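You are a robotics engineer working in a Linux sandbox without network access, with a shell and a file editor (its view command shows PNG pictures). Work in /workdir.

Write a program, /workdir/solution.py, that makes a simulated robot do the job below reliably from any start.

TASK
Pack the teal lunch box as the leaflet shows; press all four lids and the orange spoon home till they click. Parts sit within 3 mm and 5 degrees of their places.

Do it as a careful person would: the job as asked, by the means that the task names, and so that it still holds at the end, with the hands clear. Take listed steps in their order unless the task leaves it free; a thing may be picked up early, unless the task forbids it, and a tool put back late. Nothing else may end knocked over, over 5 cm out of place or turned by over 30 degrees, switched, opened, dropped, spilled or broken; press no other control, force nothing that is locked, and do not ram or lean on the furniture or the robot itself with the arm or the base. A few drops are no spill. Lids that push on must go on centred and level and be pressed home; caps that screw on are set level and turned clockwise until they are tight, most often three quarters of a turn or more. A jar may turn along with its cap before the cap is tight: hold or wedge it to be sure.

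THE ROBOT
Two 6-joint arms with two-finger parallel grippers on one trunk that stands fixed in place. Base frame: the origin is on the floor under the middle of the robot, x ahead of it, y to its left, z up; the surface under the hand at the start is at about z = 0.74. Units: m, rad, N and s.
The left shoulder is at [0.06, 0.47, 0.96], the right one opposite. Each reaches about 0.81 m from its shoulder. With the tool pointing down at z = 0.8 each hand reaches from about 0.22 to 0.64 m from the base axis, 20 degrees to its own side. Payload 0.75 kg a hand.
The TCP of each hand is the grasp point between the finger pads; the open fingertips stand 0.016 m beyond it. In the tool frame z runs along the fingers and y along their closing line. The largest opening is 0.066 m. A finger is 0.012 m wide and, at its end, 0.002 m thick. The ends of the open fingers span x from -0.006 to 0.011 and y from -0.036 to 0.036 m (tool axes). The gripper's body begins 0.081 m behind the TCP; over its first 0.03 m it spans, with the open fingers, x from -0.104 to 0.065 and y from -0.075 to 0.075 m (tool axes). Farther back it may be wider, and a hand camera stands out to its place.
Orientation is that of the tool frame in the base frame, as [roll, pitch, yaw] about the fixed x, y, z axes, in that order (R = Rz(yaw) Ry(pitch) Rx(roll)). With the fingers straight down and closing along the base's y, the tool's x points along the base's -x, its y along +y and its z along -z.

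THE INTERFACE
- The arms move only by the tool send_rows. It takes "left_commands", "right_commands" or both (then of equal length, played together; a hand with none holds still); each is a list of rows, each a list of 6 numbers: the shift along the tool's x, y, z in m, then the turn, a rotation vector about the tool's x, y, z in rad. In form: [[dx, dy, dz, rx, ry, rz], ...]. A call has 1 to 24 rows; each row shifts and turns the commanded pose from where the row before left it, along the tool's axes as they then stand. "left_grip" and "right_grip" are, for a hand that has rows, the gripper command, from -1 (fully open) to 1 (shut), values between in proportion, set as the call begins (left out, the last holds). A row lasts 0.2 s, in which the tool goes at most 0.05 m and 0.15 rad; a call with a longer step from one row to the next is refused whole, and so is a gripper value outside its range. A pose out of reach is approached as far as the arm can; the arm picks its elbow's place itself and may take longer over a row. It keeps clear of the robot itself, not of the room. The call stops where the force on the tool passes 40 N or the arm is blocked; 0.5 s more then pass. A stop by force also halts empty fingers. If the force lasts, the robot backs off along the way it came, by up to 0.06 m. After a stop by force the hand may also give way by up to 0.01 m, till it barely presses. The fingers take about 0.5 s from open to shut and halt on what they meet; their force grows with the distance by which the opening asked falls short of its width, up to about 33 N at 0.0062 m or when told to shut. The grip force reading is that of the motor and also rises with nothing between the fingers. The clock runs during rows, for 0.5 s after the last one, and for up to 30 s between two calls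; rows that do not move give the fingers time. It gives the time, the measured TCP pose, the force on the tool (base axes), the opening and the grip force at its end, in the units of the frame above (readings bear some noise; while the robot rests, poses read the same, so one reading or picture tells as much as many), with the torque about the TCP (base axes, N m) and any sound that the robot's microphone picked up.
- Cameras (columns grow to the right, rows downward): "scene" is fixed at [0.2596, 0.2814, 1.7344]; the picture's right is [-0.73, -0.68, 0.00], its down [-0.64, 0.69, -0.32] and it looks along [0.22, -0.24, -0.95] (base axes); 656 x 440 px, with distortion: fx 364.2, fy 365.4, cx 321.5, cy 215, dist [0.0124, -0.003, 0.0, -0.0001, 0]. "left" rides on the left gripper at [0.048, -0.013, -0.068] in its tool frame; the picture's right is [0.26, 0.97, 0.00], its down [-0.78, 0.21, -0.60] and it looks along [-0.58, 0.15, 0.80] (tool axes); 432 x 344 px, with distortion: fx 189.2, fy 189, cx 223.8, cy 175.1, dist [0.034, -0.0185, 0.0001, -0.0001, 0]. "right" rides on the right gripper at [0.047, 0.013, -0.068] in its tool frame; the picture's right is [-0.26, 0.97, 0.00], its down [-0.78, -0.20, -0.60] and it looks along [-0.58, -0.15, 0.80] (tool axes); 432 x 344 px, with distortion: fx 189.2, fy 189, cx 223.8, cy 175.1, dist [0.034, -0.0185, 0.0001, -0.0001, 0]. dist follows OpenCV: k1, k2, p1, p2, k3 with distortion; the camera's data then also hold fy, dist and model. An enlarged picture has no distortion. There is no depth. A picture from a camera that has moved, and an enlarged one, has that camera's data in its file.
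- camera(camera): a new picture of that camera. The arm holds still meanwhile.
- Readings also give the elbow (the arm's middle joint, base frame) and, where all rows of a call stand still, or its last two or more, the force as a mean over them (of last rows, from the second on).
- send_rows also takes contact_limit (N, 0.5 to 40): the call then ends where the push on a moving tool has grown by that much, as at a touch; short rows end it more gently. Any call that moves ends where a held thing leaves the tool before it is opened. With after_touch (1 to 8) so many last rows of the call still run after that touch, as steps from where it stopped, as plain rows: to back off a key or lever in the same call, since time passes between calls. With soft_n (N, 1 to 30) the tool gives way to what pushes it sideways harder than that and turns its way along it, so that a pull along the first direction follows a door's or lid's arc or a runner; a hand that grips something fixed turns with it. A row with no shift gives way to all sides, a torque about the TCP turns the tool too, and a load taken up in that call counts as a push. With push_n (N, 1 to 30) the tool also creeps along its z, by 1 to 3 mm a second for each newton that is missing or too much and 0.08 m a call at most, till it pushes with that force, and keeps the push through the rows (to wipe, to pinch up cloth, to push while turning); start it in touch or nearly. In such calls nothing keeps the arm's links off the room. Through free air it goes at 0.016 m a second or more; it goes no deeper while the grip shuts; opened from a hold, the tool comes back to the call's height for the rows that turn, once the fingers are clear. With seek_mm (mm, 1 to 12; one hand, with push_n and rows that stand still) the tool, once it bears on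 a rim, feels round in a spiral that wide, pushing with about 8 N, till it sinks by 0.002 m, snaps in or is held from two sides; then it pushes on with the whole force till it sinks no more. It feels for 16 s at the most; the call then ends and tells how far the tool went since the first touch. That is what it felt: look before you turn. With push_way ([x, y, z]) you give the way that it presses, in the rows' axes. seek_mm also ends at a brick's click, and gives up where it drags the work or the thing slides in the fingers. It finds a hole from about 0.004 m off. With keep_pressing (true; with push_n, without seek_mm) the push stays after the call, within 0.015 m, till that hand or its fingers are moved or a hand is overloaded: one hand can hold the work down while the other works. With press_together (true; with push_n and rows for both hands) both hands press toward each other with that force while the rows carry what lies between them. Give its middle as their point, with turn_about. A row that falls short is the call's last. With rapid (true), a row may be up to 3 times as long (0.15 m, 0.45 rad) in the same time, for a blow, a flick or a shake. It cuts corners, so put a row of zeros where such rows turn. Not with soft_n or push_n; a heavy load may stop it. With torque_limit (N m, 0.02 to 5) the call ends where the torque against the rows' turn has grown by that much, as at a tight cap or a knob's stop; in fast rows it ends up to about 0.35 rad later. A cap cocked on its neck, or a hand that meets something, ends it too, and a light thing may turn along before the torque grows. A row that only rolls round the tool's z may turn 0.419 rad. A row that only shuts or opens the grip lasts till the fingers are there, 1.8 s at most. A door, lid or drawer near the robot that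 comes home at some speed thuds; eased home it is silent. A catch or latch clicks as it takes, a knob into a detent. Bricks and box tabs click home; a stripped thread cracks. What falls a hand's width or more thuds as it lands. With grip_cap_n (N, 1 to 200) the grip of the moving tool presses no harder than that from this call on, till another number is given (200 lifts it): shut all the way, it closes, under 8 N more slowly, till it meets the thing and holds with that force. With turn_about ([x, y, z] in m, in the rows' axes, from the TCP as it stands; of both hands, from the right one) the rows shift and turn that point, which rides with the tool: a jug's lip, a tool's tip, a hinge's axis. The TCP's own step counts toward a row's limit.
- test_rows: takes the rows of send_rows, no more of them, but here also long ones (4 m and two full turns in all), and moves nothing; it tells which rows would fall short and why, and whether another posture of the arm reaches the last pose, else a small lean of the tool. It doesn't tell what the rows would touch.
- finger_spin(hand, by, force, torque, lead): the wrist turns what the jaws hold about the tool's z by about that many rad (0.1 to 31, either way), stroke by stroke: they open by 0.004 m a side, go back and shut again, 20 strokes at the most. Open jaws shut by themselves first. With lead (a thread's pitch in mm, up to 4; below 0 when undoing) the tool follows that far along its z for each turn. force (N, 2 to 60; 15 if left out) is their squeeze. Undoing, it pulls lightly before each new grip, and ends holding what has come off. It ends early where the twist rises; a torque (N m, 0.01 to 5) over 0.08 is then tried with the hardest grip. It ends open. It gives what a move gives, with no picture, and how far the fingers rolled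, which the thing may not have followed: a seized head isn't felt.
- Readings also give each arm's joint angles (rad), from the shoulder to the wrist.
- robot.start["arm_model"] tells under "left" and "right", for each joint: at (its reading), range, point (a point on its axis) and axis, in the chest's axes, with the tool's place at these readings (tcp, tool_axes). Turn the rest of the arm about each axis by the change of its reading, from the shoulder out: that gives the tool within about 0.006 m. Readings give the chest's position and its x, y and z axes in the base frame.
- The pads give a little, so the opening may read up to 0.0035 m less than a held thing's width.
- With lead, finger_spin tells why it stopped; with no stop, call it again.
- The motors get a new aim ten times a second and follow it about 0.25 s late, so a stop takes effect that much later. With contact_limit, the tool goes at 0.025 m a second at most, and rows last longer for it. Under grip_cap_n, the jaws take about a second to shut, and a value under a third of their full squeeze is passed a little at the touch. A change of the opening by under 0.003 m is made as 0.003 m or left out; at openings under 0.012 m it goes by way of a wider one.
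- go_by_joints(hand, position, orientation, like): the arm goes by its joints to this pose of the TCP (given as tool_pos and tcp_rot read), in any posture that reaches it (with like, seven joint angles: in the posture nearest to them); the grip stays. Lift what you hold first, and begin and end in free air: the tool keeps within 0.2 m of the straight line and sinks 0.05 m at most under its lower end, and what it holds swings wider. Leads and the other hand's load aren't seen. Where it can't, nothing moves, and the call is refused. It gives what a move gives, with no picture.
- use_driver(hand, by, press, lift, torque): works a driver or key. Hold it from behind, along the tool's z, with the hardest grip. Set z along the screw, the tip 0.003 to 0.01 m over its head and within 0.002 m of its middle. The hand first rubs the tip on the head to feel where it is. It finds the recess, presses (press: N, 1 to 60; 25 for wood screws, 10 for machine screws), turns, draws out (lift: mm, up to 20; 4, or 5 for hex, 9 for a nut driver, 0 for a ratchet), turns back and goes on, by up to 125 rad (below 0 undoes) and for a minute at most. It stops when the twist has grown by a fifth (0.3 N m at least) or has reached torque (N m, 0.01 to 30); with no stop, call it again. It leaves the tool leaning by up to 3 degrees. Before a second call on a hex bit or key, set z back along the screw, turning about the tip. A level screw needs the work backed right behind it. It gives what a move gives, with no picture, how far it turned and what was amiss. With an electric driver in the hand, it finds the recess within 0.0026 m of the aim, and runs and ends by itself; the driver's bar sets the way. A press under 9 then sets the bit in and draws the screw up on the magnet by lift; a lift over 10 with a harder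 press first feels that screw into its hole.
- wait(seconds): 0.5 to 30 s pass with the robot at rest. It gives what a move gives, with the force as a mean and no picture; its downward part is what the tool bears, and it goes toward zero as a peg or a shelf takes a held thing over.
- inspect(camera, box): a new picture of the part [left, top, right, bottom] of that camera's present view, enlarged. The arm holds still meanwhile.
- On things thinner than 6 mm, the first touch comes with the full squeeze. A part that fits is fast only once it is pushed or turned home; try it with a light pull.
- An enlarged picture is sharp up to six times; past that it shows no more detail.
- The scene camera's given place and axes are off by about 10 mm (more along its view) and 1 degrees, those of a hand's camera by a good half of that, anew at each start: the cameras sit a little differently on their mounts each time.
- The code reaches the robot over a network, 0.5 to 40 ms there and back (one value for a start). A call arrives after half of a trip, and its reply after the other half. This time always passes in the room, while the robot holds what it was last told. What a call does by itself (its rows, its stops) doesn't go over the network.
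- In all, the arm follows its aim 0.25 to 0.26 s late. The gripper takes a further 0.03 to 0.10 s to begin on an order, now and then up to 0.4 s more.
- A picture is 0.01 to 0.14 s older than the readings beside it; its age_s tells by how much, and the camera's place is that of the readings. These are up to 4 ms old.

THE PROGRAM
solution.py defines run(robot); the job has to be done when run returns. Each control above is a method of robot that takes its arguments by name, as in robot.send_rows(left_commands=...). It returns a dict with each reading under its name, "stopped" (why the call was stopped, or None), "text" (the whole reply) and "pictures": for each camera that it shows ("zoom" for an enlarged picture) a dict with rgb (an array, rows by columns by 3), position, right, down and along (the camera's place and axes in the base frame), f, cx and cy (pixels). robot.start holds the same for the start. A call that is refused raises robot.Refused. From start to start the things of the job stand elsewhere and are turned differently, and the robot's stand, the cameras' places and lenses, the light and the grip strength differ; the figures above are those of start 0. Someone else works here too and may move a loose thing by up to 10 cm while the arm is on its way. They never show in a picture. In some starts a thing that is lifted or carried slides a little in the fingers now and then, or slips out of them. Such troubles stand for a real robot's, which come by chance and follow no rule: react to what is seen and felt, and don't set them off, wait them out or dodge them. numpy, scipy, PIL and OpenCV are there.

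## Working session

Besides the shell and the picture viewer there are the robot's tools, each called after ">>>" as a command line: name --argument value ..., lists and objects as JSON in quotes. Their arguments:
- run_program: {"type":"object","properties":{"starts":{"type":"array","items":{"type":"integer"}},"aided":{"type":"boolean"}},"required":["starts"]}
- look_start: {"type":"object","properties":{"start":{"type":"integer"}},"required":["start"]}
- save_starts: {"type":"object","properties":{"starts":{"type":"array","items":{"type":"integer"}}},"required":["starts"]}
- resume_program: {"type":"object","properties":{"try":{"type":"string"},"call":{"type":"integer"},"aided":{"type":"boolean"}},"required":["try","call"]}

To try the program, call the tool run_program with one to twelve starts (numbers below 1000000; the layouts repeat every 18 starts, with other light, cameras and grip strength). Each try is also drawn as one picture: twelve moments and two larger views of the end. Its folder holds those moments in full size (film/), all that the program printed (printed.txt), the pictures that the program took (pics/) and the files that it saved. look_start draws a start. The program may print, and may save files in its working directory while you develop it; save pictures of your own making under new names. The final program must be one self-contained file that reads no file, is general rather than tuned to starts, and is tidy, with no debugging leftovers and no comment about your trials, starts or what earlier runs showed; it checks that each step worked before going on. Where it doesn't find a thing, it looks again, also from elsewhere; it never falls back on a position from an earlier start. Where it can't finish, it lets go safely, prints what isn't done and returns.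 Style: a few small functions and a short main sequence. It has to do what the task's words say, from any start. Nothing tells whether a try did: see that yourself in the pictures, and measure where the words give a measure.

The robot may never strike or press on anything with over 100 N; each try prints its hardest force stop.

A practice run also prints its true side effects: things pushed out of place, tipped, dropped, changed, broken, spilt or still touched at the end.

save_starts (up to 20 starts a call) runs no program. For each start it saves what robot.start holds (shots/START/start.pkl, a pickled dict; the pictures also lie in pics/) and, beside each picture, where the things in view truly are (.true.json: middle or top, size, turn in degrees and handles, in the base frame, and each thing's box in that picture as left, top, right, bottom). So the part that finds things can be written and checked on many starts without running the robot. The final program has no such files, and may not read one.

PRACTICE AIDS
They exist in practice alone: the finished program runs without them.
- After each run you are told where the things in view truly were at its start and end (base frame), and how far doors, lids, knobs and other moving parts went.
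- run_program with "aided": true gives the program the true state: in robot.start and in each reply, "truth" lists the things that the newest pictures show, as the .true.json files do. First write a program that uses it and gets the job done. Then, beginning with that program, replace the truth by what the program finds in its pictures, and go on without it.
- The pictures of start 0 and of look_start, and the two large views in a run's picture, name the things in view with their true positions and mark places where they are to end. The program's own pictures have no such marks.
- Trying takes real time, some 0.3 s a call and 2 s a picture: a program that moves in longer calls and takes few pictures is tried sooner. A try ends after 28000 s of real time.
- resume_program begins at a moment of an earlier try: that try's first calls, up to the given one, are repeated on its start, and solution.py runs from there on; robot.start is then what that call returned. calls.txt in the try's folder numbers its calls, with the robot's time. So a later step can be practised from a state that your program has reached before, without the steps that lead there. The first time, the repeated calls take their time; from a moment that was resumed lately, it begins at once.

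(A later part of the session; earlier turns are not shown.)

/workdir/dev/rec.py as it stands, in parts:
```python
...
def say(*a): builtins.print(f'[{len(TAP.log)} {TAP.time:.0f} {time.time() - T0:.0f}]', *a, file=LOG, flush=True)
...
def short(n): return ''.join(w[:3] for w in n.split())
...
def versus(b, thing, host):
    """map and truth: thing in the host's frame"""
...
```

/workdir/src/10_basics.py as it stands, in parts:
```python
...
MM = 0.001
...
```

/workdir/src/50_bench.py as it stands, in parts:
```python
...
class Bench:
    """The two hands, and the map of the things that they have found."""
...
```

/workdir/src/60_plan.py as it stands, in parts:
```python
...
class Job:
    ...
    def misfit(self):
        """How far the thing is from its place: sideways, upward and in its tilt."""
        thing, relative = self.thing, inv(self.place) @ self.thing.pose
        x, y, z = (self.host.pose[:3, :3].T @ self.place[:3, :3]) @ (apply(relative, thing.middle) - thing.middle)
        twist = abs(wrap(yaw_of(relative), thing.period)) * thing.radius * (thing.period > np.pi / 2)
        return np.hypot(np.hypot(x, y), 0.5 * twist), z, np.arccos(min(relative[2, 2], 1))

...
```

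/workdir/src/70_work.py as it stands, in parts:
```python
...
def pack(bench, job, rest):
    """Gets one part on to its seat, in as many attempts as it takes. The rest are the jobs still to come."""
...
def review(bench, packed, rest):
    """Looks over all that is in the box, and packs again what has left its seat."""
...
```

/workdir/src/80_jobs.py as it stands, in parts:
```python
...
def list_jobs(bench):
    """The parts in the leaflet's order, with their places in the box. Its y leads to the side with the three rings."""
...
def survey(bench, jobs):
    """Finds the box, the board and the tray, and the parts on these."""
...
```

```bash
cd /workdir; cat src/70_work.py
```

```text
# ---------------------------------------------------------------- moving and looking

VIEWS = ((0.55, 65, 0), (0.42, 72, 25), (0.42, 55, -25), (0.45, 85, 0))  # distance, elevation and bearing


def above(bench, hand, tool, margin, gap):
    """That tool pose over the given one in which hand and load stay gap above all that is within margin of them."""
    depth = Relief(bench.standing(), tool[:3, 3], margin).depth(tool, hand.hull())
    return raised(tool, max(depth + gap, 0))


def travel(bench, hand, goal):
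    """Goes to goal over the top of all things."""
    tops = [apply(thing.pose, thing.points)[:, 2].max() for thing in bench.standing() if thing.radius < 0.3]
    ceiling, hull = max(tops + [TABLE + 0.06]) + 0.032, hand.hull()
    start, end = (raised(tool, max(ceiling - apply(tool, hull)[:, 2].min(), 0)) for tool in (hand.tool.pose, goal))
    hand.go(start, end, goal, speed=FAST)


def snap(eyes, *things):
    """Pictures by these eyes; one that is far from the things takes a close-up of them."""
    points = np.vstack([apply(thing.pose, thing.points) for thing in things])
    return {eye: eye.picture(points if norm(points.mean(0) - eye.tool.pose[:3, 3]) > 0.2 else None) for eye in eyes}


def watch(bench, hand):
    """Takes an empty hand aside, to where its camera has the box in view."""
    goal = hand.view(bench.box.pose[:3, 3] + (0, 0, 0.12), 0.39, 29)
    if not hand.load and norm(offset(hand.tool.pose, goal)[:3]) > 0.04:
        travel(bench, hand, goal)
        if bench.box.found:
            bench.adjust(snap([hand], bench.box), bench.box)


def viewpoints(bench, middle):
    """Gives one eye after another that has middle in view: the overhead one, then the nearer empty hand from several sides."""
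    for hand in bench.hands:
        watch(bench, hand)
    yield bench.overhead
    hand = min(bench.hands, key=lambda hand: norm(hand.shoulder - middle) + (hand.load is not None))
    hand.grip(WIDE_OPEN)
    for view in VIEWS:
        travel(bench, hand, hand.view(middle, *view))
        yield hand


def seek(bench, things, middle, reach, holders=()):
    """Looks for things around middle from one viewpoint after another. Holders gives likely places, by a thing's name."""
    for eye in viewpoints(bench, middle):
        pictures = {eye: eye.picture(middle + grid((1, 1, 0), 1) * (reach + min(thing.radius for thing in things) / 2))}
        bench.adjust(pictures)
        for thing in [thing for thing in things if not thing.found]:
            likely = [place for place in dict(holders).get(thing.name, ()) if len(bench.vacant(thing, place[None, :3, 3]))]
            if not bench.choose(thing, pictures, [bench.nudged(thing, pictures[eye], place) for place in likely], STANDING, 0.4):
                bench.choose(thing, pictures, bench.candidates(thing, pictures[eye], middle, reach))
            if thing.found and thing.radius > 0.1:
                bench.adjust(pictures, loose={thing: STANDING if likely else ROUGH})
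        if all(thing.found for thing in things):
            return True
    return False


def find_again(bench, thing):
    """Looks for a thing that is not where the map has it: nearby first, then farther around."""
    thing.attach(None)
    thing.found, middle, yaw = False, thing.pose[:3, 3] * (1, 1, 0) + (0, 0, TABLE), yaw_of(thing.pose)
    if not any(seek(bench, [thing], middle, reach) for reach in (0.13, 0.3)):
        raise Trouble(f"the {thing.name} is not to be found")
    if (thing.ends > 1 or thing in bench.trays) and np.cos(yaw_of(thing.pose) - yaw) < 0:
        thing.local = thing.local @ at(yaw=180)
    if thing not in [bench.box] + bench.trays:
        inside = (np.abs(inv(bench.box.pose) @ thing.pose)[:2, 3] < (0.11, 0.075)).all()
        thing.attach(bench.box if inside else min(bench.trays, key=lambda tray: norm((tray.pose - thing.pose)[:3, 3])))


def take_stock(bench):
    """Looks from above whether all things are where the map has them, and finds those that aren't."""
    for hand in bench.hands:
        watch(bench, hand)
    for base in [bench.box] + bench.trays:
        pictures = snap([bench.overhead], base)
        matches = bench.adjust(pictures, base) if base.found else {}
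        if total(matches, bench.family(base)).share < 0.35:
            find_again(bench, base)
            pictures = snap([bench.overhead], base)
            matches = bench.adjust(pictures, base)
        for thing in bench.family(base)[1:]:
            if thing in matches and matches[thing].count > 25 and matches[thing].share < 0.25 and base in bench.trays:
                place = bench.nudged(thing, pictures[bench.overhead], thing.local)
                thing.found = bench.choose(thing, pictures, [place], STANDING, 0.4) > 0
    for thing in bench.kit:
        if not thing.found:
            find_again(bench, thing)


def require(bench, matches, thing, least):
    """Counts a thing as lost unless it and what it carries have shown in the pictures."""
    if max(matches[thing].share, total(matches, bench.family(thing)).share) < least:
        thing.found = False
        raise Trouble(f"the {thing.name} is not where it was")


# ---------------------------------------------------------------- handling things

FIRM = 36  # N, the hardest push for a part that clicks


def take(bench, hand, thing, grip, grips, squeeze=200):
    """Grips a thing, after two looks from close by."""
    watch(bench, bench.other(hand))
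    hand.grip(WIDE_OPEN)
    travel(bench, hand, above(bench, hand, thing.pose @ grip, 25 * MM, 25 * MM))
    for first in (True, False):
        pictures = snap([hand], thing)
        require(bench, bench.adjust(pictures, thing), thing, 0.4)
        if thing.ends > 1 and bench.choose(thing, pictures, [thing.local, thing.local @ at(yaw=180)], PACKED, lead=10) > 1:
            raise Trouble(f"the {thing.name} lies the other way round")
        gate = above(bench, hand, raised(thing.pose @ grip, 10 * MM), 7 * MM, 6 * MM)
        if first or hand.miss(gate, TIP) > 2 * MM:
            hand.approach(raised(gate, 12 * MM), gate, thing.pose @ grip, TIP, 2 * MM)
    hand.grip(grips.loose if bench.box in thing.chain()[1:] else grips.wide)
    if not hand.lower(TIP, thing.pose @ grip) or hand.miss(thing.pose @ grip, TIP) > 4 * MM:
        raise Trouble(f"the fingers did not get down to the {thing.name}")
    hand.grip(0, squeeze)
    if not hand.holds(grips.width):
        raise Trouble(f"the fingers did not close on the {thing.name} as they should")


def let_go(bench, hand, grips):
    """Opens the fingers a little, and draws them up along their pads till they are clear."""
    held = hand.width
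    for more in (4 * MM, 7 * MM):
        if hand.width < held + 2.5 * MM:
            hand.grip(max(grips.loose, held + more))
    hand.load, across = None, hand.tool.pose[:3, 1]
    hand.shift(pose(14 * MM * ((0, 0, 1) - across[2] * across)) @ hand.tool.pose, TIP)
    hand.go(above(bench, hand, hand.tool.pose, 10 * MM, 20 * MM))


def stand_box(bench, jobs):
    """Slides the box by its wall to where both hands reach their places in it, unless it stands there."""
    box, slide = bench.box, choose_stand(bench, jobs)
    if slide:
        hand, grip, grips, stand = slide
        try:
            take(bench, hand, box, grip, grips)
            box.attach(hand.tool)
            hand.go(stand @ inv(box.local))
        finally:
            box.local, box.parent = flat(*box.pose[:2, 3], TABLE, yaw_of(box.pose)), None
            hand.relax()
            let_go(bench, hand, grips)
        find_again(bench, box)


def fetch(bench, job):
    """Takes a thing and lifts it clear."""
    hand, thing = job.hand, job.thing
    grip, hold = choose_grip(bench, job)
    take(bench, hand, thing, grip, job.grips, job.squeeze)
    job.done = False
    if bench.box not in thing.chain():
        job.origin = thing.parent, thing.local
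    miss = apply(inv(hand.tool.pose) @ thing.pose @ grip, TIP) - TIP
    square, tray = thing.pose @ hold @ pose(-miss * (1, 0, 1)), thing.parent
    thing.local, thing.parent, hand.load = pose(miss * (1, 0, 1)) @ inv(hold), hand.tool, thing
    if abs(grip[2, 1] - hold[2, 1]) > 0.05 and tray in bench.trays:
        hand.go(square, speed=SLOW)  # what is taken askew jams in its holder; at full stretch the tray comes along a little
        tray.local = pose((apply(hand.tool.pose, TIP) - apply(square, TIP)) * (1, 1, 0)) @ tray.local
    hand.go(raised(hand.tool.pose, 25 * MM), speed=SLOW)


def check_load(bench, job):
    """Sees how the held thing lies in the fingers and to its host. A host that it covers is taken as it was last seen."""
    hand, thing, base = job.hand, job.thing, job.host.chain()[-1]
    if not hand.holds(job.grips.width):
        raise Trouble(f"the {thing.name} has slipped out")
    pictures = snap([*bench.hands] + [bench.overhead] * job.covers, base, thing)
    fixed = [base, bench.other(hand), bench.overhead] * job.covers
    matches = bench.adjust(pictures, base, fixed=fixed)
    if matches[thing].share < 0.7 and bench.has_slid(hand, pictures):
        bench.adjust(pictures, base, fixed=fixed)
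        raise Trouble(f"the {thing.name} has slid in the fingers")
    if not job.covers or job.misfit()[1] > 18 * MM:
        require(bench, matches, base, 0.25)


def aim(bench, job, tool, step, onward, play):
    """Brings the held thing to a step from its seat, and looks whether it is there."""
    hand = job.hand
    for _ in range(3):
        spot = apply(job.thing.local, job.thing.middle)
        hand.approach(above(bench, hand, raised(tool(step), 12 * MM), 4 * MM, 8 * MM), tool(step), tool(onward), spot, play)
        check_load(bench, job)
        if hand.miss(tool(step), spot) < 1.4 * play:
            break


def insert(bench, job):
    """Brings the held thing to its first gate, and lowers it through the others. Tells whether it has got to its seat."""
    hand, thing, (way_round, rise) = job.hand, job.thing, choose_seat(bench, job)
    far_end = at(yaw=180 * (job.sway > 0 and job.place[:3, 0] @ (job.place[:3, 3] - hand.shoulder) < 0))
    gate, *gates = [far_end @ step @ far_end for step in job.gates]  # the far end first, so that no joint has to turn back

    def tool(step):
        return job.place @ step @ way_round @ inv(thing.local)

    def upright(height):
        return inv(job.place) @ raised(job.place, height)

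    clear = upright((above(bench, hand, tool(gate), 6 * MM, 6 * MM) - tool(gate))[2, 3]) @ gate
    gate, end = upright(gate[2, 3]) if job.cant else gate, upright(rise + (1.5 if job.soft else -1.5) * MM)
    onward = gates[1] if gates else raised(end, 4 * MM)
    aim(bench, job, tool, clear, clear if job.soft else onward, 2.5 * MM)
    for _ in range(3 if job.soft else 1):
        aim(bench, job, tool, gate, onward, job.play)
        spot, way = apply(thing.local, thing.middle), [tool(step) for step in gates + [end]]
        if job.sway:
            hand.lower(spot, *way[:-3])
            hand.wriggle(spot, way[-3], job.sway * job.place[:3, 1])
        free = hand.lower(spot, *way[-2 * (job.sway > 0):])
        check_load(bench, job)
        aside, height, tilt = job.misfit()
        if aside < 1.4 * MM or not free:
            break
    return aside < job.slack and height < rise + job.stroke + 4.5 * MM and (tilt < 1.1 * DEG or not job.covers)


def deliver(bench, job):
    """Puts the held thing on its seat, and lets go."""
    hand, thing, clicks = job.hand, job.thing, job.hand.clicks
    watch(bench, bench.other(hand))
    if job.covers:
        require(bench, bench.adjust(snap([bench.other(hand), bench.overhead], job.host), job.host), job.host, 0.4)
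    hover = job.place @ job.gates[0] @ choose_seat(bench, job)[0] @ inv(thing.local)
    travel(bench, hand, above(bench, hand, hover, 25 * MM, 32 * MM))
    check_load(bench, job)
    if not insert(bench, job):
        raise Trouble(f"the {thing.name} did not go down on to its seat")
    if job.push:
        hand.press(job.push, apply(thing.local, thing.middle))
    elif not job.soft:
        hand.relax()
    job.done = job.stroke > 0 and hand.clicks > clicks
    if job.push == FIRM and not job.done:
        raise Trouble(f"the {thing.name} did not click")
    thing.attach(job.host)
    x, y, _ = apply(thing.local, thing.middle) + (0, job.cant * thing.middle[2], 0)
    thing.local = flat(x, y, job.seat[2, 3] + job.stroke * (not job.done), yaw_of(thing.local))
    let_go(bench, hand, job.grips)


def check_seat(bench, job):
    """Looks where a thing has come to lie."""
    thing, base = job.thing, job.host.chain()[-1]
    job.hand.grip(WIDE_OPEN)
    matches = bench.adjust(snap(bench.hands, base), base, {thing: RELEASED})
    if job.done:
        thing.local = job.seat @ at(yaw=yaw_of(inv(job.seat) @ thing.local) / DEG * (thing.period < np.pi))
        return
    require(bench, matches, thing, 0.3)
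    if not job.seated():
        raise Trouble(f"the {thing.name} does not sit right")
    if not job.stroke:
        thing.local, job.done = flat(*apply(thing.local, thing.middle)[:2], job.seat[2, 3], yaw_of(thing.local)), True


def tamp(bench, job):
    """Presses a thing home with the shut fingertips."""
    hand, thing, clicks = job.hand, job.thing, job.hand.clicks
    top = apply(thing.pose, (*apply(job.grips.tools[0, 0], TIP)[:2], thing.points[:, 2].max()))
    goal = pose(top - apply(hand.tool.pose, TIP)) @ hand.tool.pose
    hand.grip(0)
    hand.approach(raised(goal, 22 * MM), raised(goal, 10 * MM), goal, TIP, 1.5 * MM)
    hand.lower(TIP, goal)
    hand.press(FIRM, TIP)
    job.done = hand.clicks > clicks
    hand.go(above(bench, hand, hand.tool.pose, 10 * MM, 20 * MM))


def put_back(bench, job):
    """Sets the held thing down where it came from."""
    host, seat = job.origin
    deliver(bench, replace(job, host=host, seat=seat, gates=(at(z=22),), slack=4.5 * MM, cant=0, sway=0, stroke=0, push=0, covers=False))


def recover(bench, job):
    """After a mishap: frees the hand from what it touches, and finds what has been lost."""
    hand, thing = job.hand, job.thing
    if hand.load and not hand.holds(job.grips.width):
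        thing.attach(None)
        hand.load, thing.found = None, False
    if hand.load:
        tilt = min(job.misfit()[2], 8 * DEG) * (job.sway > 0)  # what is wedged askew comes free when its low end is raised
        level = raised(about(thing.pose[:3, 3], job.place[:3, :3] @ thing.pose[:3, :3].T if tilt else np.eye(3)), tilt * thing.radius)
        hand.go(level @ hand.tool.pose, speed=SLOW)
        hand.go(above(bench, hand, raised(hand.tool.pose, 10 * MM), 6 * MM, 10 * MM))
    else:
        hand.grip(max(hand.width + 3 * MM, job.grips.loose))
        hand.go(above(bench, hand, raised(hand.tool.pose, 30 * MM), 10 * MM, 20 * MM))
    lost = not all(other.found for other in bench.kit)
    if hand.load and (lost or job.covers):
        host, seat = job.origin
        travel(bench, hand, raised(pose((host.pose @ seat - thing.pose)[:3, 3]) @ hand.tool.pose, 0.07))
    if lost:
        take_stock(bench)


def attempt(bench, job, rest, anew):
    """Tries once to get a part on to its seat. If it is still held, it is first set down and taken anew on demand."""
    if job.hand.load and anew:
        put_back(bench, job)
    if not job.hand.load:
        stand_box(bench, [job] + rest)
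        fetch(bench, job)
    deliver(bench, job)
    check_seat(bench, job)
    for _ in range(2):
        if not job.done:
            tamp(bench, job)
            check_seat(bench, job)


def pack(bench, job, rest):
    """Gets one part on to its seat, in as many attempts as it takes. The rest are the jobs still to come."""
    anew = False
    for number in range(1, 11):
        try:
            attempt(bench, job, rest, anew)
        except Trouble as trouble:
            print(f"{job.thing.name}: {trouble}")
            anew = isinstance(trouble, BadHold) or number % 4 == 0
            recover(bench, job)
        if job.done or job.soft and job.thing.parent is job.host and job.misfit()[0] < 8 * MM:
            return
    raise Trouble(f"the {job.thing.name} could not be packed")


def review(bench, packed, rest):
    """Looks over all that is in the box, and packs again what has left its seat."""
    for hand in bench.hands:
        watch(bench, hand)
    bench.adjust(snap([bench.overhead, *bench.hands], bench.box), bench.box, {job.thing: STANDING for job in packed if job.soft})
    for job in packed:
        if job.soft and job.misfit()[0] > 2.8 * MM:
            print(f"The {job.thing.name} lies a little beside its place.")
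```

```bash
cd /workdir; cat src/80_jobs.py src/90_main.py; cat dev/rec.py; cat dev/e13.py dev/none.py; cat mk
```

```text
# ---------------------------------------------------------------- the leaflet

def list_jobs(bench):
    """The parts in the leaflet's order, with their places in the box. Its y leads to the side with the three rings."""
    box, lid, left, right = bench.box, bench.lid, bench.left, bench.right
    rolls = ((0, 0), (5, 1), (-5, 1), (10, 4), (-10, 4), (16, 9), (-16, 9))

    def along(z, *spots):
        return [(x, 0, z, yaw, cost) for x, cost in spots for yaw in (0, 180)]

    def divider(name, shape, seat, spots, gates, sway=0, **symmetry):
        grips = Grips(3, along(30, *spots), (0, 12, 24, 35, 43), rolls)
        return Job(bench.add(name, shape, **symmetry), right, box, seat, grips, gates, play=0.8 * MM, drop=15 * MM, sway=sway)

    jobs = [divider("long divider", divider_shape(221, (3, 9, 35, 41)), at(0, 12.5, 4.3), ((-20, 0), (-55, 0.8), (65, 1)),
                    (at(-2.2, 0, 61, tilt=2), at(-1.8, 0, 56, tilt=2), at(1.2, 0, 49, tilt=2), at(0.8, 0, 39, tilt=2), at(z=29)), 2.2 * MM, ends=2)]
    jobs += [divider("short divider", divider_shape(86), at(x, -32.5, 4.3, 90), ((0, 0), (16, 0.5), (-16, 0.5), (30, 1.5), (-30, 1.5)),
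                     (at(2, 0, 56), at(2, 0, 50), at(-1, 0, 50), at(z=40)), period=180) for x in (6, 38)]
    pots = {colour: bench.add(f"{colour} {filling} pot", pot_shape(colour), 15)
            for colour, filling in (("green", "guacamole"), ("red", "salsa"), ("yellow", "queso"))}
    jobs += [Job(pot, left, box, at(x, 45, 4.3), Grips(48.5, [(0, 0, 25, 0, 0)]), (at(z=12),), drop=4 * MM)
             for pot, x in zip(pots.values(), (-70, 0, 70))]
    jobs += [Job(bench.add(f"{colour} pot lid", pot_lid_shape(colour), 15), left, pot, at(z=32), Grips(57, [(0, 0, 2.5, 0, 0)]),
                 (at(z=24),), play=0.8 * MM, stroke=4 * MM, push=8) for colour, pot in pots.items()]
    roll = Grips(36, [(x, 0, 19, 0, abs(x) / 3) for x in (0, -12, 12)])
    jobs += [Job(bench.add("foil burrito", burrito_shape(), 180), left, box, at(-53.2, y, 4.3), roll,
                 (at(z=56),), slack=2.3 * MM, drop=16 * MM, cant=cant * DEG, squeeze=5, soft=True)
             for y, cant in ((-54.3, -13), (-10.8, 8))]
    jobs += [Job(bench.add("blue ice pack", ice_shape(), 180), left, box, at(22, -32.5, 4.3, 90), Grips(20, [(0, 0, 37, 0, 0)]),
                 (at(z=50),), slack=2.3 * MM, drop=10 * MM, soft=True),
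             Job(bench.add("mandarin", mandarin_shape(), 15), left, box, at(75.2, -32.5, 4.3), Grips(50, [(0, 0, 14, 0, 0)]),
                 (at(z=56),), slack=2.3 * MM, drop=10 * MM, squeeze=5, soft=True)]
    return jobs + [Job(lid, right, box, at(z=52), Grips(16, along(12, (0, 0), (15, 1), (-15, 1)), rolls=rolls[:3]),
                       (at(z=9),), play=0.6 * MM, stroke=1 * MM, push=FIRM, covers=True),
                   Job(bench.add("orange spoon", spoon_shape()), right, lid, at(21.2, -50, 9),
                       Grips(12, along(3, (-20, 0), (-10, 0.5), (-30, 0.5)), rolls=rolls[:3]), (at(z=13),), play=0.7 * MM, slack=2.2 * MM, stroke=9 * MM, push=FIRM)]


def survey(bench, jobs):
    """Finds the box, the board and the tray, and the parts on these."""
    for hand in bench.hands:
        hand.find_mount()
        watch(bench, hand)
        if not hand.mount_known:
            hand.find_mount()
    if not any(seek(bench, [bench.box], bench.box.pose[:3, 3], reach) for reach in (0.16, 0.3)):
        raise Trouble("the box is not to be found")
    for hand, name, width, colour in ((bench.left, "board", 228, "wood"), (bench.right, "tray", 268, "dark")):
        tray, parts = bench.add(name, tray_shape(width, colour), 180), [job.thing for job in jobs if job.hand is hand]
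        if not any(seek(bench, [tray], bench.box.pose[:3, 3] - (0.04, 0.28 * hand.sign, 0), reach) for reach in (0.12, 0.2)):
            raise Trouble(f"the {name} is not to be found")
        tray.local = max((tray.local @ turned for turned in tray.symmetries), key=lambda place: place[0, 1])
        bench.trays.append(tray)
        surroundings = bench.add("surroundings", surroundings_shape(width, -hand.sign))
        surroundings.parent, surroundings.found = tray, True
        holders = {"long divider": [tray.pose @ at(0, 85, 4, yaw) for yaw in (0, 180)],
                   "short divider": [tray.pose @ at(x, 142, 4) for x in (60, -60)]}
        if not any(seek(bench, parts, tray.pose[:3, 3], reach, holders) for reach in (0.18, 0.3)):
            raise Trouble("not found: " + ", ".join(part.name for part in parts if not part.found))
        for one, twin in combinations(parts, 2):
            if one.name == twin.name:
                one.local, twin.local = sorted((one.local, twin.local), key=lambda place: norm(place[:3, 3] - hand.shoulder))
        for part in parts:
            part.attach(tray)
    for hand in bench.hands:
        bench.adjust(snap([hand], bench.box))


# ---------------------------------------------------------------- the whole job

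def give_up(bench, jobs):
    """Sets down what is still held: where it came from if that can be done, or else gently where the hand is."""
    for job in jobs:
        if job.hand.load is job.thing:
            try:
                recover(bench, job)
                if job.hand.load:
                    put_back(bench, job)
            except Trouble:
                hand, hull = job.hand, job.hand.hull()
                clearance = -Relief(bench.standing(), hand.tool.pose[:3, 3], 0).depth(hand.tool.pose, hull)
                hand.lower(TIP, raised(hand.tool.pose, -clearance))
                let_go(bench, hand, job.grips)


def run(robot):
    bench = Bench(robot)
    jobs = list_jobs(bench)
    try:
        survey(bench, jobs)
        for number, job in enumerate(jobs):
            if job.covers:
                review(bench, jobs[:number], jobs[number:])
            pack(bench, job, jobs[number + 1:])
    except Trouble as trouble:
        print(f"Giving up: {trouble}.")
        give_up(bench, jobs)
    for hand in bench.hands:
        watch(bench, hand)
    undone = [job.thing.name for job in jobs if not job.done]
    print("Not done: " + ", ".join(undone) if undone else "The lunch box is packed and closed.")


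import pickle, time, os, traceback
np.set_printoptions(precision=2, suppress=True, linewidth=220)
LOG = open('log.txt', 'w'); U = spread(1, 1, 1, 1, 1, 1); TAP = None; T0 = time.time()
import builtins
def say(*a): builtins.print(f'[{len(TAP.log)} {TAP.time:.0f} {time.time() - T0:.0f}]', *a, file=LOG, flush=True)
class Tap:
    """records every call"""
    def __init__(s, robot):
        s.r = robot; s.start = robot.start; s.Refused = robot.Refused; s.log = [('start', {}, dict(robot.start), None)]; s.tag = None; s.truth = {}; s.time = 0; s.limit = 1700; s.seen = {}; s.see(robot.start)
    def see(s, r):
        if r.get('truth'): s.truth = r['truth']; s.seen.update({x['name']: [x] for x in s.truth})
    def __getattr__(s, name):
        def f(**kw):
            if s.time > s.limit: raise TimeoutError
            r = getattr(s.r, name)(**kw); s.log.append((name, kw, r, s.tag)); s.see(r); s.time = r.get('time', s.time)
            odd = {k: v for k, v in r.items() if v is not None and not k.startswith(('left', 'right', 'chest')) and 'times;' not in k and 'allow a turn' not in k and 'so far' not in k and k not in ('text', 'truth', 'pictures', 'time')}
            if odd or any(w in r.get('text', '') for w in ('click', 'thud', 'sound', 'heard')): say('   !!', odd, [l for l in r['text'].split('\n') if any(w in l for w in ('click', 'thud', 'sound', 'heard'))])
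            return r
        return f
    def save(s): pickle.dump(s.log, open('log.pkl', 'wb'))
def overlay(P, bodies, scene, k=2, reach=2, gamma=0.75):
    im = (255 * (np.clip(P.rgb, 0, 255) / 255) ** gamma).astype(np.uint8)
    im = cv2.resize(im, None, fx=k, fy=k, interpolation=cv2.INTER_CUBIC)
    for l in trace(P, bodies, scene, fine=True):
        e, c = find_edges(P, l, reach); j = (np.abs(e) + 99 * (c == 0)).argmin(1); m, c = e[np.arange(len(j)), j], c[np.arange(len(j)), j]; px = P.project(apply(l.body.pose, l.points))[0]
        for u, mm, cc in zip(px, m, c):
            col = (0, 255, 0) if cc > 0 and abs(mm) < 0.6 else (255, 255, 0) if cc > 0 and abs(mm) < 1.3 else (255, 0, 0) if cc > 0 else (255, 0, 255)
            cv2.circle(im, tuple(np.round(((u + .5) * k - .5) * 8).astype(int)), 9, col, -1, cv2.LINE_AA, 3)
    return im
def short(n): return ''.join(w[:3] for w in n.split())
def state(b):
    fr = b.kit + [f for h in (*b.hands, b.overhead) for f in (h.tool, h.camera)]
    return dict(frames=[(f.local.copy(), fr.index(f.parent) if f.parent else None, f.found) for f in fr], names=[t.name for t in b.kit], over=b.overhead.doubt,
                hands=[dict(bias=h.bias.copy(), memories=h.memories[-1:], doubt=h.doubt, q=h.q.copy(), width=h.width, load=b.kit.index(h.load) if h.load else None, arm=h.forearm.local, lead=h.lead.copy(), command=h.command.copy(), mount_known=h.mount_known) for h in b.hands])
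STATES = []
def versus(b, thing, host):
    """map and truth: thing in the host's frame"""
    def true(t):
        c = [x for x in TAP.truth if x['name'] == t.name] or getattr(TAP, 'seen', {}).get(t.name) if t is host else [x for x in TAP.truth if x['name'] == t.name]
        if not c: return None
        x = min(c, key=lambda x: norm(t.pose[:2, 3] - SHIFT[0] - x['centre'][:2])); return flat(*x['centre'], x['yaw'] * DEG)
    SHIFT = [np.zeros(2)]; h = true(host)
    if h is None: return ''
    SHIFT[0] = host.pose[:2, 3] - h[:2, 3]; a = true(thing)
    if a is None or h is None: return ''
    m = inv(h) @ a
    c = lambda t: pose((t.points.min(0) + t.points.max(0)) / 2); e = inv(host.pose @ c(host)) @ thing.pose @ c(thing)
    return f'true {m[:3, 3] / MM} yaw {yaw_of(m) / DEG:.0f} tilt {[x.get("tilt") for x in TAP.truth if x["name"] == thing.name]} map-true {(e - m)[:3, 3] / MM}'
def spy():
    g = globals(); adjust = Bench.adjust
    def adjust2(b, pictures, focus=None, loose=(), fixed=()):
        before = {h: h.tool.local for h in pictures}; n = len(TAP.log); STATES.append((n, TAP.tag, [h.side for h in pictures], focus and b.kit.index(focus), {b.kit.index(k): v for k, v in dict(loose).items()}, state(b)))
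        M = adjust(b, pictures, focus, loose, fixed)
        say('  look', *[f'{h.side[0]} {offset(before[h], h.tool.local) / U}' for h in pictures], ' '.join(f'{short(t.name)}:{m.share:.2f}/{m.count}' for t, m in M.items() if m.count > 9))
        for h, P in pictures.items():
            cv2.imwrite(f'v{n:04d}{h.side[0]}.jpg', overlay(P, b.things() + h.fingers, b.scene())[..., ::-1])
            if h.load: say('    in hand', h.load.local[:3, 3] / MM, Rotation.from_matrix(h.load.local[:3, :3]).as_euler('xyz') / DEG, ' in box', offset(np.eye(4), inv(b.box.pose) @ h.load.pose) / U, versus(b, h.load, b.box))
        return M
    Bench.adjust = adjust2
    swoop = Arm.swoop
    def swoop2(h, top, goal, spot, wrist):
        n = len(TAP.log); swoop(h, top, goal, spot, wrist); say('  swoop', len(TAP.log) - n, offset(goal @ pose(spot), h.read @ pose(spot)) / U, 'dq', (h.q[3:] - wrist) * 1000)
    tv = g['travel']
    def tv2(b, h, goal):
        r = h.reading(goal); tv(b, h, goal); say('  swoop travel', h.side[0], offset(r, h.read) / U)
    g['travel'] = tv2
    Arm.swoop = swoop2
    lower = Hand.lower
    def lower2(h, spot, *goals):
        ok = lower(h, spot, *goals); say('  lower', ok, offset(goals[-1] @ pose(spot), h.tool.pose @ pose(spot)) / U); return ok
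    Hand.lower = lower2
    press = Arm.press
    def press2(h, *a, **k):
        r = h.read; n = len(TAP.log); ok = press(h, *a, **k); say('  press', offset(r, h.read) / U, ' '.join('%.1f:%.0f%s' % ((x[2][h.side + '_tool_pos'][2] - r[2, 3]) / MM, x[2][h.side + '_force'][2], '*' * bool(x[2].get('heard'))) for x in TAP.log[n:])); return ok
    Arm.press = press2
    wr = Hand.wriggle
    def wr2(h, spot, goal, sway):
        wr(h, spot, goal, sway); say('  wriggle', offset(goal @ pose(spot), h.tool.pose @ pose(spot)) / U)
    Hand.wriggle = wr2
    slid = Bench.has_slid
    def slid2(b, h, P):
        l = h.load.local; r = slid(b, h, P)
        if r: say('SLID', offset(l, h.load.local) / U)
        return r
    Bench.has_slid = slid2
    g['print'] = lambda *a: say('TROUBLE', *a)
    cs = g['check_seat']
    def cs2(b, job):
        try: cs(b, job)
        finally: say('END', job.thing.name, np.array(job.misfit()) / U[[0, 0, 3]], 'done' * job.done, versus(b, job.thing, b.box))
    g['check_seat'] = cs2
    grip = Hand.grip
    def grip2(h, w, *a):
        grip(h, w, *a); say(f'  grip {h.side[0]} {w / MM:.1f} -> {h.width / MM:.1f}', TAP.log[-1][2][h.side + '_grip_force'])
    Hand.grip = grip2
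    def traced(name, show):
        f = g[name]
        def f2(*a, **k):
            say(name, *[x.thing.name if isinstance(x, Job) else getattr(x, 'name', getattr(x, 'side', '')) for x in a[1:]]); t = time.process_time()
            r = f(*a, **k)
            if show: say(' ', name, '->', show(r, *a), f'cpu {time.process_time() - t:.1f}')
            return r
        g[name] = f2
    def eul(m): return f'{apply(m, TIP) / MM} {Rotation.from_matrix(m[:3, :3] @ about_y(np.pi)).as_euler("yxz") / DEG}'
    for name, show in dict(seek=lambda r, *a: r, find_again=None, tamp=None, put_back=None, fetch=None, deliver=None, take_stock=None, choose_grip=lambda r, *a: (eul(r[0]), eul(r[1])[-16:]), choose_seat=lambda r, *a: (round(yaw_of(r[0]) / DEG), round(r[1] / MM, 1)),
                           choose_stand=lambda r, b, *a: (b.box.pose[:2, 3] / MM, round(yaw_of(b.box.pose) / DEG), r and (r[0].side, eul(r[1]), r[3][:2, 3] / MM, round(yaw_of(r[3]) / DEG)))).items():
        if name in g: traced(name, show)
real_run = globals().get('run')
def main(R):
    g = globals(); pk = g['pack']; rv = g['review']
    def pk2(b, job, rest): R.tag = job.thing.name; return pk(b, job, rest)
    def rv2(b, packed, rest):
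        R.tag = 'review'; rv(b, packed, rest); say('REVIEW', *[f'{short(j.thing.name)} {j.misfit()[0] / MM:.1f} {versus(b, j.thing, b.box)};' for j in packed if j.soft])
    g['pack'], g['review'] = pk2, rv2
    real_run(R)
def run(robot):
    global TAP
    TAP = Tap(robot); spy()
    try: main(TAP)
    except Exception: say(traceback.format_exc())
    finally: TAP.save(); pickle.dump(STATES, open('states.pkl', 'wb')); say('cpu', time.process_time())
SUBSETS = {15: (13, 14), 2: (13, 14), 10: (13, 14), 12: (13, 14), 3: (0, 1, 2, 11, 12), 7: (0, 1, 2, 9, 10, 11, 12), 5: (0, 1, 9, 10), 4: (0, 1, 2, 11, 12)}
def main(R):
    start = int(os.getcwd().split('start')[-1])
    b = Bench(R); jobs = list_jobs(b); R.limit = 520 if start in SUBSETS else 1500
    survey(b, jobs)
    jobs = [jobs[k] for k in SUBSETS.get(start, range(15))]
    if jobs[0].thing.name != 'long divider': stand_box(b, jobs)
        R.tag = job.thing.name
        pack(b, job, jobs[k + 1:])
    for h in b.hands: watch(b, h)

#!/bin/bash
# mk dev/x.py : solution.py = sources + recorder + experiment
cd /workdir; cat src/*.py dev/rec.py "$@" > solution.py; python3 -m py_compile solution.py
```

```bash
cd /workdir; sed -n 266,282p src/40_arm.py; cat > dev/e14.py <<'EOF'
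def main(R):
    b = Bench(R); jobs = list_jobs(b); R.limit = 1100
    survey(b, jobs)
    jobs = [jobs[k] for k in (0, 1, 2, 9, 10, 11, 12)]
    for k, job in enumerate(jobs):
        R.tag = job.thing.name
        pack(b, job, jobs[k + 1:])
    R.tag = 'review'; review(b, jobs, []); say('REVIEW', *[f'{short(j.thing.name)} {j.misfit()[0] / MM:.1f} {versus(b, j.thing, b.box)};' for j in jobs if j.soft])
EOF
./mk dev/e14.py
```

```text
        distance, span = norm(to_wrist[..., :2], axis=-1), norm(to_wrist, axis=-1)
        roll, lean = ((to_wrist[..., :2] * tools[..., :2, axis]).sum(-1) / distance for axis in (0, 2))
        roll /= norm(tools[..., :2, 0], axis=-1)
        fore = np.arccos(np.minimum((self.fore ** 2 + span ** 2 - self.upper ** 2) / (2 * self.fore * span), 1))
        bend = np.arctan2(-lean, -tools[..., 2, 2]) + np.pi - np.arctan2(distance, to_wrist[..., 2]) - fore
        return ((np.maximum(distance - 0.535, 0) / 0.025) ** 2 + (np.maximum(0.5 - bend, 0) / 0.1) ** 2 + 0.3 * (1 + roll)
                + 40 * ((distance > 0.59) | (roll > 0.85) | (bend < 0.2)))

    def route(self, goals, speed):
        stops = [self.read] + [self.reading(goal) for goal in goals]
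        return [self.way(start, goal, speed) for start, goal in zip(stops, stops[1:])]

    def go(self, *goals, speed=GENTLE):
        self.follow(sum(self.route(goals, speed), []))

    def approach(self, top, goal, onward, spot, play):
        """Comes down on goal the same slow way again and again, till a spot on the tool ends within play of its place.
```

>>> run_program --starts '[1,3,5,7,9,11]' --aided true

```text
start 1: the program ran to its end; ended at 669 s after 399 calls; force stops 0; side effects: none; picture: runs/020_start1/film.png
truly, at the start (base frame, m): teal lunch box middle [0.48, -0.001, 0.769], turned -92.0 degrees; long divider middle [0.503, -0.289, 0.767], turned -87.0 degrees; short divider middle [0.556, -0.225, 0.767], turned -87.0 degrees; short divider middle [0.564, -0.345, 0.767], turned -87.0 degrees; green guacamole pot middle [0.577, 0.184, 0.764], turned 0.0 degrees; red salsa pot middle [0.564, 0.325, 0.764], turned 89.0 degrees; yellow queso pot middle [0.577, 0.26, 0.764], turned 0.0 degrees; foil burrito middle [0.406, 0.304, 0.762], turned -90.0 degrees; foil burrito middle [0.331, 0.303, 0.762], turned -90.0 degrees; blue ice pack middle [0.322, 0.19, 0.766], turned 0.0 degrees; mandarin middle [0.409, 0.191, 0.762], turned 0.0 degrees; green pot lid middle [0.493, 0.259, 0.749], turned 0.0 degrees; red pot lid middle [0.493, 0.183, 0.749], turned 0.0 degrees; yellow pot lid middle [0.492, 0.335, 0.749], turned 0.0 degrees; lunch box lid middle [0.34, -0.298, 0.757], turned -87.0 degrees; orange spoon middle [0.459, -0.291, 0.749], turned -87.0 degrees
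truly, at the end (base frame, m): teal lunch box middle [0.363, -0.005, 0.769], turned -94.0 degrees; long divider middle [0.374, -0.006, 0.767], turned -94.0 degrees; short divider middle [0.328, -0.04, 0.767], turned 175.0 degrees; short divider middle [0.331, -0.009, 0.767], turned 175.0 degrees; green guacamole pot middle [0.577, 0.184, 0.764], turned 0.0 degrees; red salsa pot middle [0.564, 0.325, 0.764], turned 89.0 degrees; yellow queso pot middle [0.577, 0.26, 0.764], turned 0.0 degrees; foil burrito middle [0.357, 0.05, 0.762], turned -94.0 degrees; foil burrito middle [0.314, 0.052, 0.762], turned -95.0 degrees; blue ice pack middle [0.328, -0.024, 0.766], turned -5.0 degrees; mandarin middle [0.325, -0.078, 0.762], turned -13.0 degrees; green pot lid middle [0.493, 0.259, 0.749], turned 0.0 degrees; red pot lid middle [0.493, 0.183, 0.749], turned 0.0 degrees; yellow pot lid middle [0.492, 0.335, 0.749], turned 0.0 degrees; lunch box lid middle [0.341, -0.298, 0.757], turned -87.0 degrees; orange spoon middle [0.459, -0.291, 0.749], turned -87.0 degrees

start 3: the program ran to its end; ended at 747 s after 427 calls; force stops 0; side effects: none; picture: runs/020_start3/film.png
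truly, at the start (base frame, m): teal lunch box middle [0.532, 0.136, 0.769], turned -93.0 degrees; long divider middle [0.571, -0.142, 0.767], turned -87.0 degrees; short divider middle [0.625, -0.079, 0.767], turned -87.0 degrees; short divider middle [0.63, -0.199, 0.767], turned -87.0 degrees; green guacamole pot middle [0.624, 0.324, 0.764], turned -1.0 degrees; red salsa pot middle [0.626, 0.476, 0.764], turned -1.0 degrees; yellow queso pot middle [0.625, 0.4, 0.764], turned -1.0 degrees; foil burrito middle [0.455, 0.447, 0.762], turned -91.0 degrees; foil burrito middle [0.38, 0.448, 0.762], turned -91.0 degrees; blue ice pack middle [0.36, 0.32, 0.766], turned -150.0 degrees; mandarin middle [0.456, 0.334, 0.762], turned -1.0 degrees; green pot lid middle [0.541, 0.401, 0.749], turned -1.0 degrees; red pot lid middle [0.54, 0.325, 0.749], turned -1.0 degrees; yellow pot lid middle [0.542, 0.477, 0.749], turned -1.0 degrees; lunch box lid middle [0.408, -0.15, 0.757], turned -87.0 degrees; orange spoon middle [0.527, -0.144, 0.749], turned -87.0 degrees
truly, at the end (base frame, m): teal lunch box middle [0.419, 0.108, 0.769], turned -86.0 degrees; long divider middle [0.429, 0.108, 0.767], turned -86.0 degrees; short divider middle [0.39, 0.068, 0.767], turned -176.0 degrees; short divider middle [0.387, 0.099, 0.767], turned -176.0 degrees; green guacamole pot middle [0.624, 0.324, 0.764], turned -1.0 degrees; red salsa pot middle [0.626, 0.476, 0.764], turned -1.0 degrees; yellow queso pot middle [0.625, 0.4, 0.764], turned -1.0 degrees; foil burrito middle [0.403, 0.16, 0.762], turned -86.0 degrees; foil burrito middle [0.36, 0.156, 0.762], turned -85.0 degrees; blue ice pack middle [0.388, 0.085, 0.766], turned -176.0 degrees; mandarin middle [0.393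, 0.031, 0.762], turned -81.0 degrees; green pot lid middle [0.541, 0.4, 0.749], turned -1.0 degrees; red pot lid middle [0.541, 0.324, 0.749], turned -1.0 degrees; yellow pot lid middle [0.542, 0.476, 0.749], turned -1.0 degrees; lunch box lid middle [0.392, -0.152, 0.757], turned -87.0 degrees; orange spoon middle [0.511, -0.147, 0.749], turned -87.0 degrees

start 5: the program ran to its end; ended at 772 s after 444 calls; force stops 0; side effects: none; picture: runs/020_start5/film.png
truly, at the start (base frame, m): teal lunch box middle [0.522, 0.01, 0.769], turned -91.0 degrees; long divider middle [0.56, -0.289, 0.767], turned -86.0 degrees; short divider middle [0.613, -0.225, 0.767], turned -86.0 degrees; short divider middle [0.62, -0.345, 0.767], turned -86.0 degrees; green guacamole pot middle [0.62, 0.184, 0.764], turned 0.0 degrees; red salsa pot middle [0.62, 0.336, 0.764], turned 0.0 degrees; yellow queso pot middle [0.62, 0.26, 0.764], turned 0.0 degrees; foil burrito middle [0.45, 0.305, 0.762], turned -90.0 degrees; foil burrito middle [0.388, 0.301, 0.762], turned -74.0 degrees; blue ice pack middle [0.384, 0.194, 0.766], turned 118.0 degrees; mandarin middle [0.452, 0.192, 0.762], turned 0.0 degrees; green pot lid middle [0.536, 0.26, 0.749], turned 0.0 degrees; red pot lid middle [0.536, 0.184, 0.749], turned 0.0 degrees; yellow pot lid middle [0.536, 0.336, 0.749], turned 0.0 degrees; lunch box lid middle [0.397, -0.299, 0.757], turned -86.0 degrees; orange spoon middle [0.516, -0.292, 0.749], turned -86.0 degrees
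truly, at the end (base frame, m): teal lunch box middle [0.389, 0.011, 0.769], turned -90.0 degrees; long divider middle [0.4, 0.012, 0.767], turned -90.0 degrees; short divider middle [0.356, -0.026, 0.767], turned 180.0 degrees; short divider middle [0.357, 0.005, 0.767], turned 0.0 degrees; green guacamole pot middle [0.62, 0.184, 0.764], turned 0.0 degrees; red salsa pot middle [0.62, 0.336, 0.764], turned 0.0 degrees; yellow queso pot middle [0.62, 0.26, 0.764], turned 0.0 degrees; foil burrito middle [0.377, 0.065, 0.762], turned -90.0 degrees; foil burrito middle [0.333, 0.066, 0.762], turned 90.0 degrees; blue ice pack middle [0.356, -0.011, 0.766], turned 180.0 degrees; mandarin middle [0.355, -0.064, 0.762], turned -15.0 degrees; green pot lid middle [0.536, 0.26, 0.749], turned 0.0 degrees; red pot lid middle [0.536, 0.184, 0.749], turned 0.0 degrees; yellow pot lid middle [0.536, 0.336, 0.749], turned 0.0 degrees; lunch box lid middle [0.403, -0.298, 0.757], turned -86.0 degrees; orange spoon middle [0.523, -0.291, 0.749], turned -86.0 degrees

start 7: the program ran to its end; ended at 857 s after 479 calls; force stops 0; side effects: none; picture: runs/020_start7/film.png
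truly, at the start (base frame, m): teal lunch box middle [0.47, -0.015, 0.769], turned 19.0 degrees; long divider middle [0.524, -0.283, 0.767], turned -87.0 degrees; short divider middle [0.578, -0.221, 0.767], turned -87.0 degrees; short divider middle [0.583, -0.341, 0.767], turned -87.0 degrees; green guacamole pot middle [0.573, 0.176, 0.764], turned 5.0 degrees; red salsa pot middle [0.561, 0.328, 0.764], turned 5.0 degrees; yellow queso pot middle [0.567, 0.252, 0.764], turned 5.0 degrees; foil burrito middle [0.394, 0.283, 0.762], turned -85.0 degrees; foil burrito middle [0.319, 0.277, 0.762], turned -85.0 degrees; blue ice pack middle [0.308, 0.171, 0.766], turned -32.0 degrees; mandarin middle [0.405, 0.171, 0.762], turned 5.0 degrees; green pot lid middle [0.484, 0.245, 0.749], turned 5.0 degrees; red pot lid middle [0.49, 0.17, 0.749], turned 5.0 degrees; yellow pot lid middle [0.478, 0.321, 0.749], turned 5.0 degrees; lunch box lid middle [0.361, -0.291, 0.757], turned -87.0 degrees; orange spoon middle [0.48, -0.285, 0.749], turned -87.0 degrees
truly, at the end (base frame, m): teal lunch box middle [0.394, 0.029, 0.769], turned 3.0 degrees; long divider middle [0.393, 0.04, 0.767], turned 3.0 degrees; short divider middle [0.433, -0.001, 0.767], turned -87.0 degrees; short divider middle [0.402, -0.003, 0.767], turned -86.0 degrees; green guacamole pot middle [0.573, 0.176, 0.764], turned 5.0 degrees; red salsa pot middle [0.561, 0.328, 0.764], turned 5.0 degrees; yellow queso pot middle [0.567, 0.252, 0.764], turned 5.0 degrees; foil burrito middle [0.342, 0.014, 0.762], turned 3.0 degrees; foil burrito middle [0.345, -0.028, 0.762], turned 3.0 degrees; blue ice pack middle [0.418, -0.003, 0.766], turned -88.0 degrees; mandarin middle [0.471, 0.002,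 0.762], turned 13.0 degrees; green pot lid middle [0.484, 0.245, 0.749], turned 5.0 degrees; red pot lid middle [0.49, 0.17, 0.749], turned 5.0 degrees; yellow pot lid middle [0.478, 0.321, 0.749], turned 5.0 degrees; lunch box lid middle [0.365, -0.29, 0.757], turned -87.0 degrees; orange spoon middle [0.483, -0.285, 0.749], turned -87.0 degrees

start 9: the program ran to its end; ended at 566 s after 342 calls; force stops 0; side effects: none; picture: runs/020_start9/film.png
truly, at the start (base frame, m): teal lunch box middle [0.483, 0.003, 0.769], turned -92.0 degrees; long divider middle [0.52, -0.293, 0.767], turned -92.0 degrees; short divider middle [0.579, -0.235, 0.767], turned -92.0 degrees; short divider middle [0.575, -0.355, 0.767], turned -92.0 degrees; green guacamole pot middle [0.576, 0.175, 0.764], turned -1.0 degrees; red salsa pot middle [0.579, 0.327, 0.764], turned -1.0 degrees; yellow queso pot middle [0.578, 0.251, 0.764], turned -1.0 degrees; foil burrito middle [0.409, 0.3, 0.762], turned -91.0 degrees; foil burrito middle [0.316, 0.274, 0.762], turned -126.0 degrees; blue ice pack middle [0.322, 0.188, 0.766], turned -1.0 degrees; mandarin middle [0.409, 0.187, 0.762], turned -1.0 degrees; green pot lid middle [0.494, 0.253, 0.749], turned -1.0 degrees; red pot lid middle [0.492, 0.177, 0.749], turned -1.0 degrees; yellow pot lid middle [0.495, 0.329, 0.749], turned -1.0 degrees; lunch box lid middle [0.357, -0.288, 0.757], turned -92.0 degrees; orange spoon middle [0.476, -0.292, 0.749], turned -92.0 degrees
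truly, at the end (base frame, m): teal lunch box middle [0.374, -0.007, 0.769], turned -93.0 degrees; long divider middle [0.384, -0.008, 0.767], turned -93.0 degrees; short divider middle [0.339, -0.043, 0.767], turned 176.0 degrees; short divider middle [0.341, -0.012, 0.767], turned 177.0 degrees; green guacamole pot middle [0.576, 0.175, 0.764], turned -1.0 degrees; red salsa pot middle [0.579, 0.327, 0.764], turned -1.0 degrees; yellow queso pot middle [0.578, 0.251, 0.764], turned -1.0 degrees; foil burrito middle [0.364, 0.045, 0.762], turned -93.0 degrees; foil burrito middle [0.322, 0.049, 0.762], turned 88.0 degrees; blue ice pack middle [0.34, -0.027, 0.766], turned -3.0 degrees; mandarin middle [0.338, -0.081, 0.762], turned 3.0 degrees; green pot lid middle [0.494, 0.253, 0.749], turned -1.0 degrees; red pot lid middle [0.493, 0.177, 0.749], turned -1.0 degrees; yellow pot lid middle [0.495, 0.329, 0.749], turned -1.0 degrees; lunch box lid middle [0.356, -0.288, 0.757], turned -92.0 degrees; orange spoon middle [0.475, -0.292, 0.749], turned -92.0 degrees

start 11: the program ran to its end; ended at 598 s after 372 calls; force stops 0; side effects: none; picture: runs/020_start11/film.png
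truly, at the start (base frame, m): teal lunch box middle [0.475, 0.015, 0.769], turned -3.0 degrees; long divider middle [0.504, -0.286, 0.767], turned -92.0 degrees; short divider middle [0.563, -0.228, 0.767], turned -92.0 degrees; short divider middle [0.559, -0.347, 0.767], turned -92.0 degrees; green guacamole pot middle [0.57, 0.184, 0.764], turned 0.0 degrees; red salsa pot middle [0.569, 0.345, 0.764], turned 122.0 degrees; yellow queso pot middle [0.57, 0.26, 0.764], turned 0.0 degrees; foil burrito middle [0.4, 0.305, 0.762], turned -90.0 degrees; foil burrito middle [0.325, 0.305, 0.762], turned -90.0 degrees; blue ice pack middle [0.315, 0.192, 0.766], turned 0.0 degrees; mandarin middle [0.402, 0.192, 0.762], turned 0.0 degrees; green pot lid middle [0.486, 0.26, 0.749], turned 0.0 degrees; red pot lid middle [0.486, 0.184, 0.749], turned 0.0 degrees; yellow pot lid middle [0.486, 0.336, 0.749], turned 0.0 degrees; lunch box lid middle [0.341, -0.28, 0.757], turned -92.0 degrees; orange spoon middle [0.46, -0.284, 0.749], turned -92.0 degrees
truly, at the end (base frame, m): teal lunch box middle [0.361, -0.005, 0.769], turned -85.0 degrees; long divider middle [0.371, -0.005, 0.767], turned -85.0 degrees; short divider middle [0.332, -0.046, 0.767], turned -175.0 degrees; short divider middle [0.329, -0.015, 0.767], turned -175.0 degrees; green guacamole pot middle [0.57, 0.184, 0.764], turned 0.0 degrees; red salsa pot middle [0.569, 0.345, 0.764], turned 122.0 degrees; yellow queso pot middle [0.57, 0.26, 0.764], turned 0.0 degrees; foil burrito middle [0.344, 0.048, 0.762], turned -85.0 degrees; foil burrito middle [0.301, 0.042, 0.762], turned -85.0 degrees; blue ice pack middle [0.33, -0.03, 0.766], turned 4.0 degrees; mandarin middle [0.336, -0.083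, 0.762], turned -116.0 degrees; green pot lid middle [0.486, 0.26, 0.749], turned 0.0 degrees; red pot lid middle [0.486, 0.184, 0.749], turned 0.0 degrees; yellow pot lid middle [0.486, 0.336, 0.749], turned 0.0 degrees; lunch box lid middle [0.349, -0.293, 0.757], turned -91.0 degrees; orange spoon middle [0.468, -0.295, 0.749], turned -92.0 degrees
```

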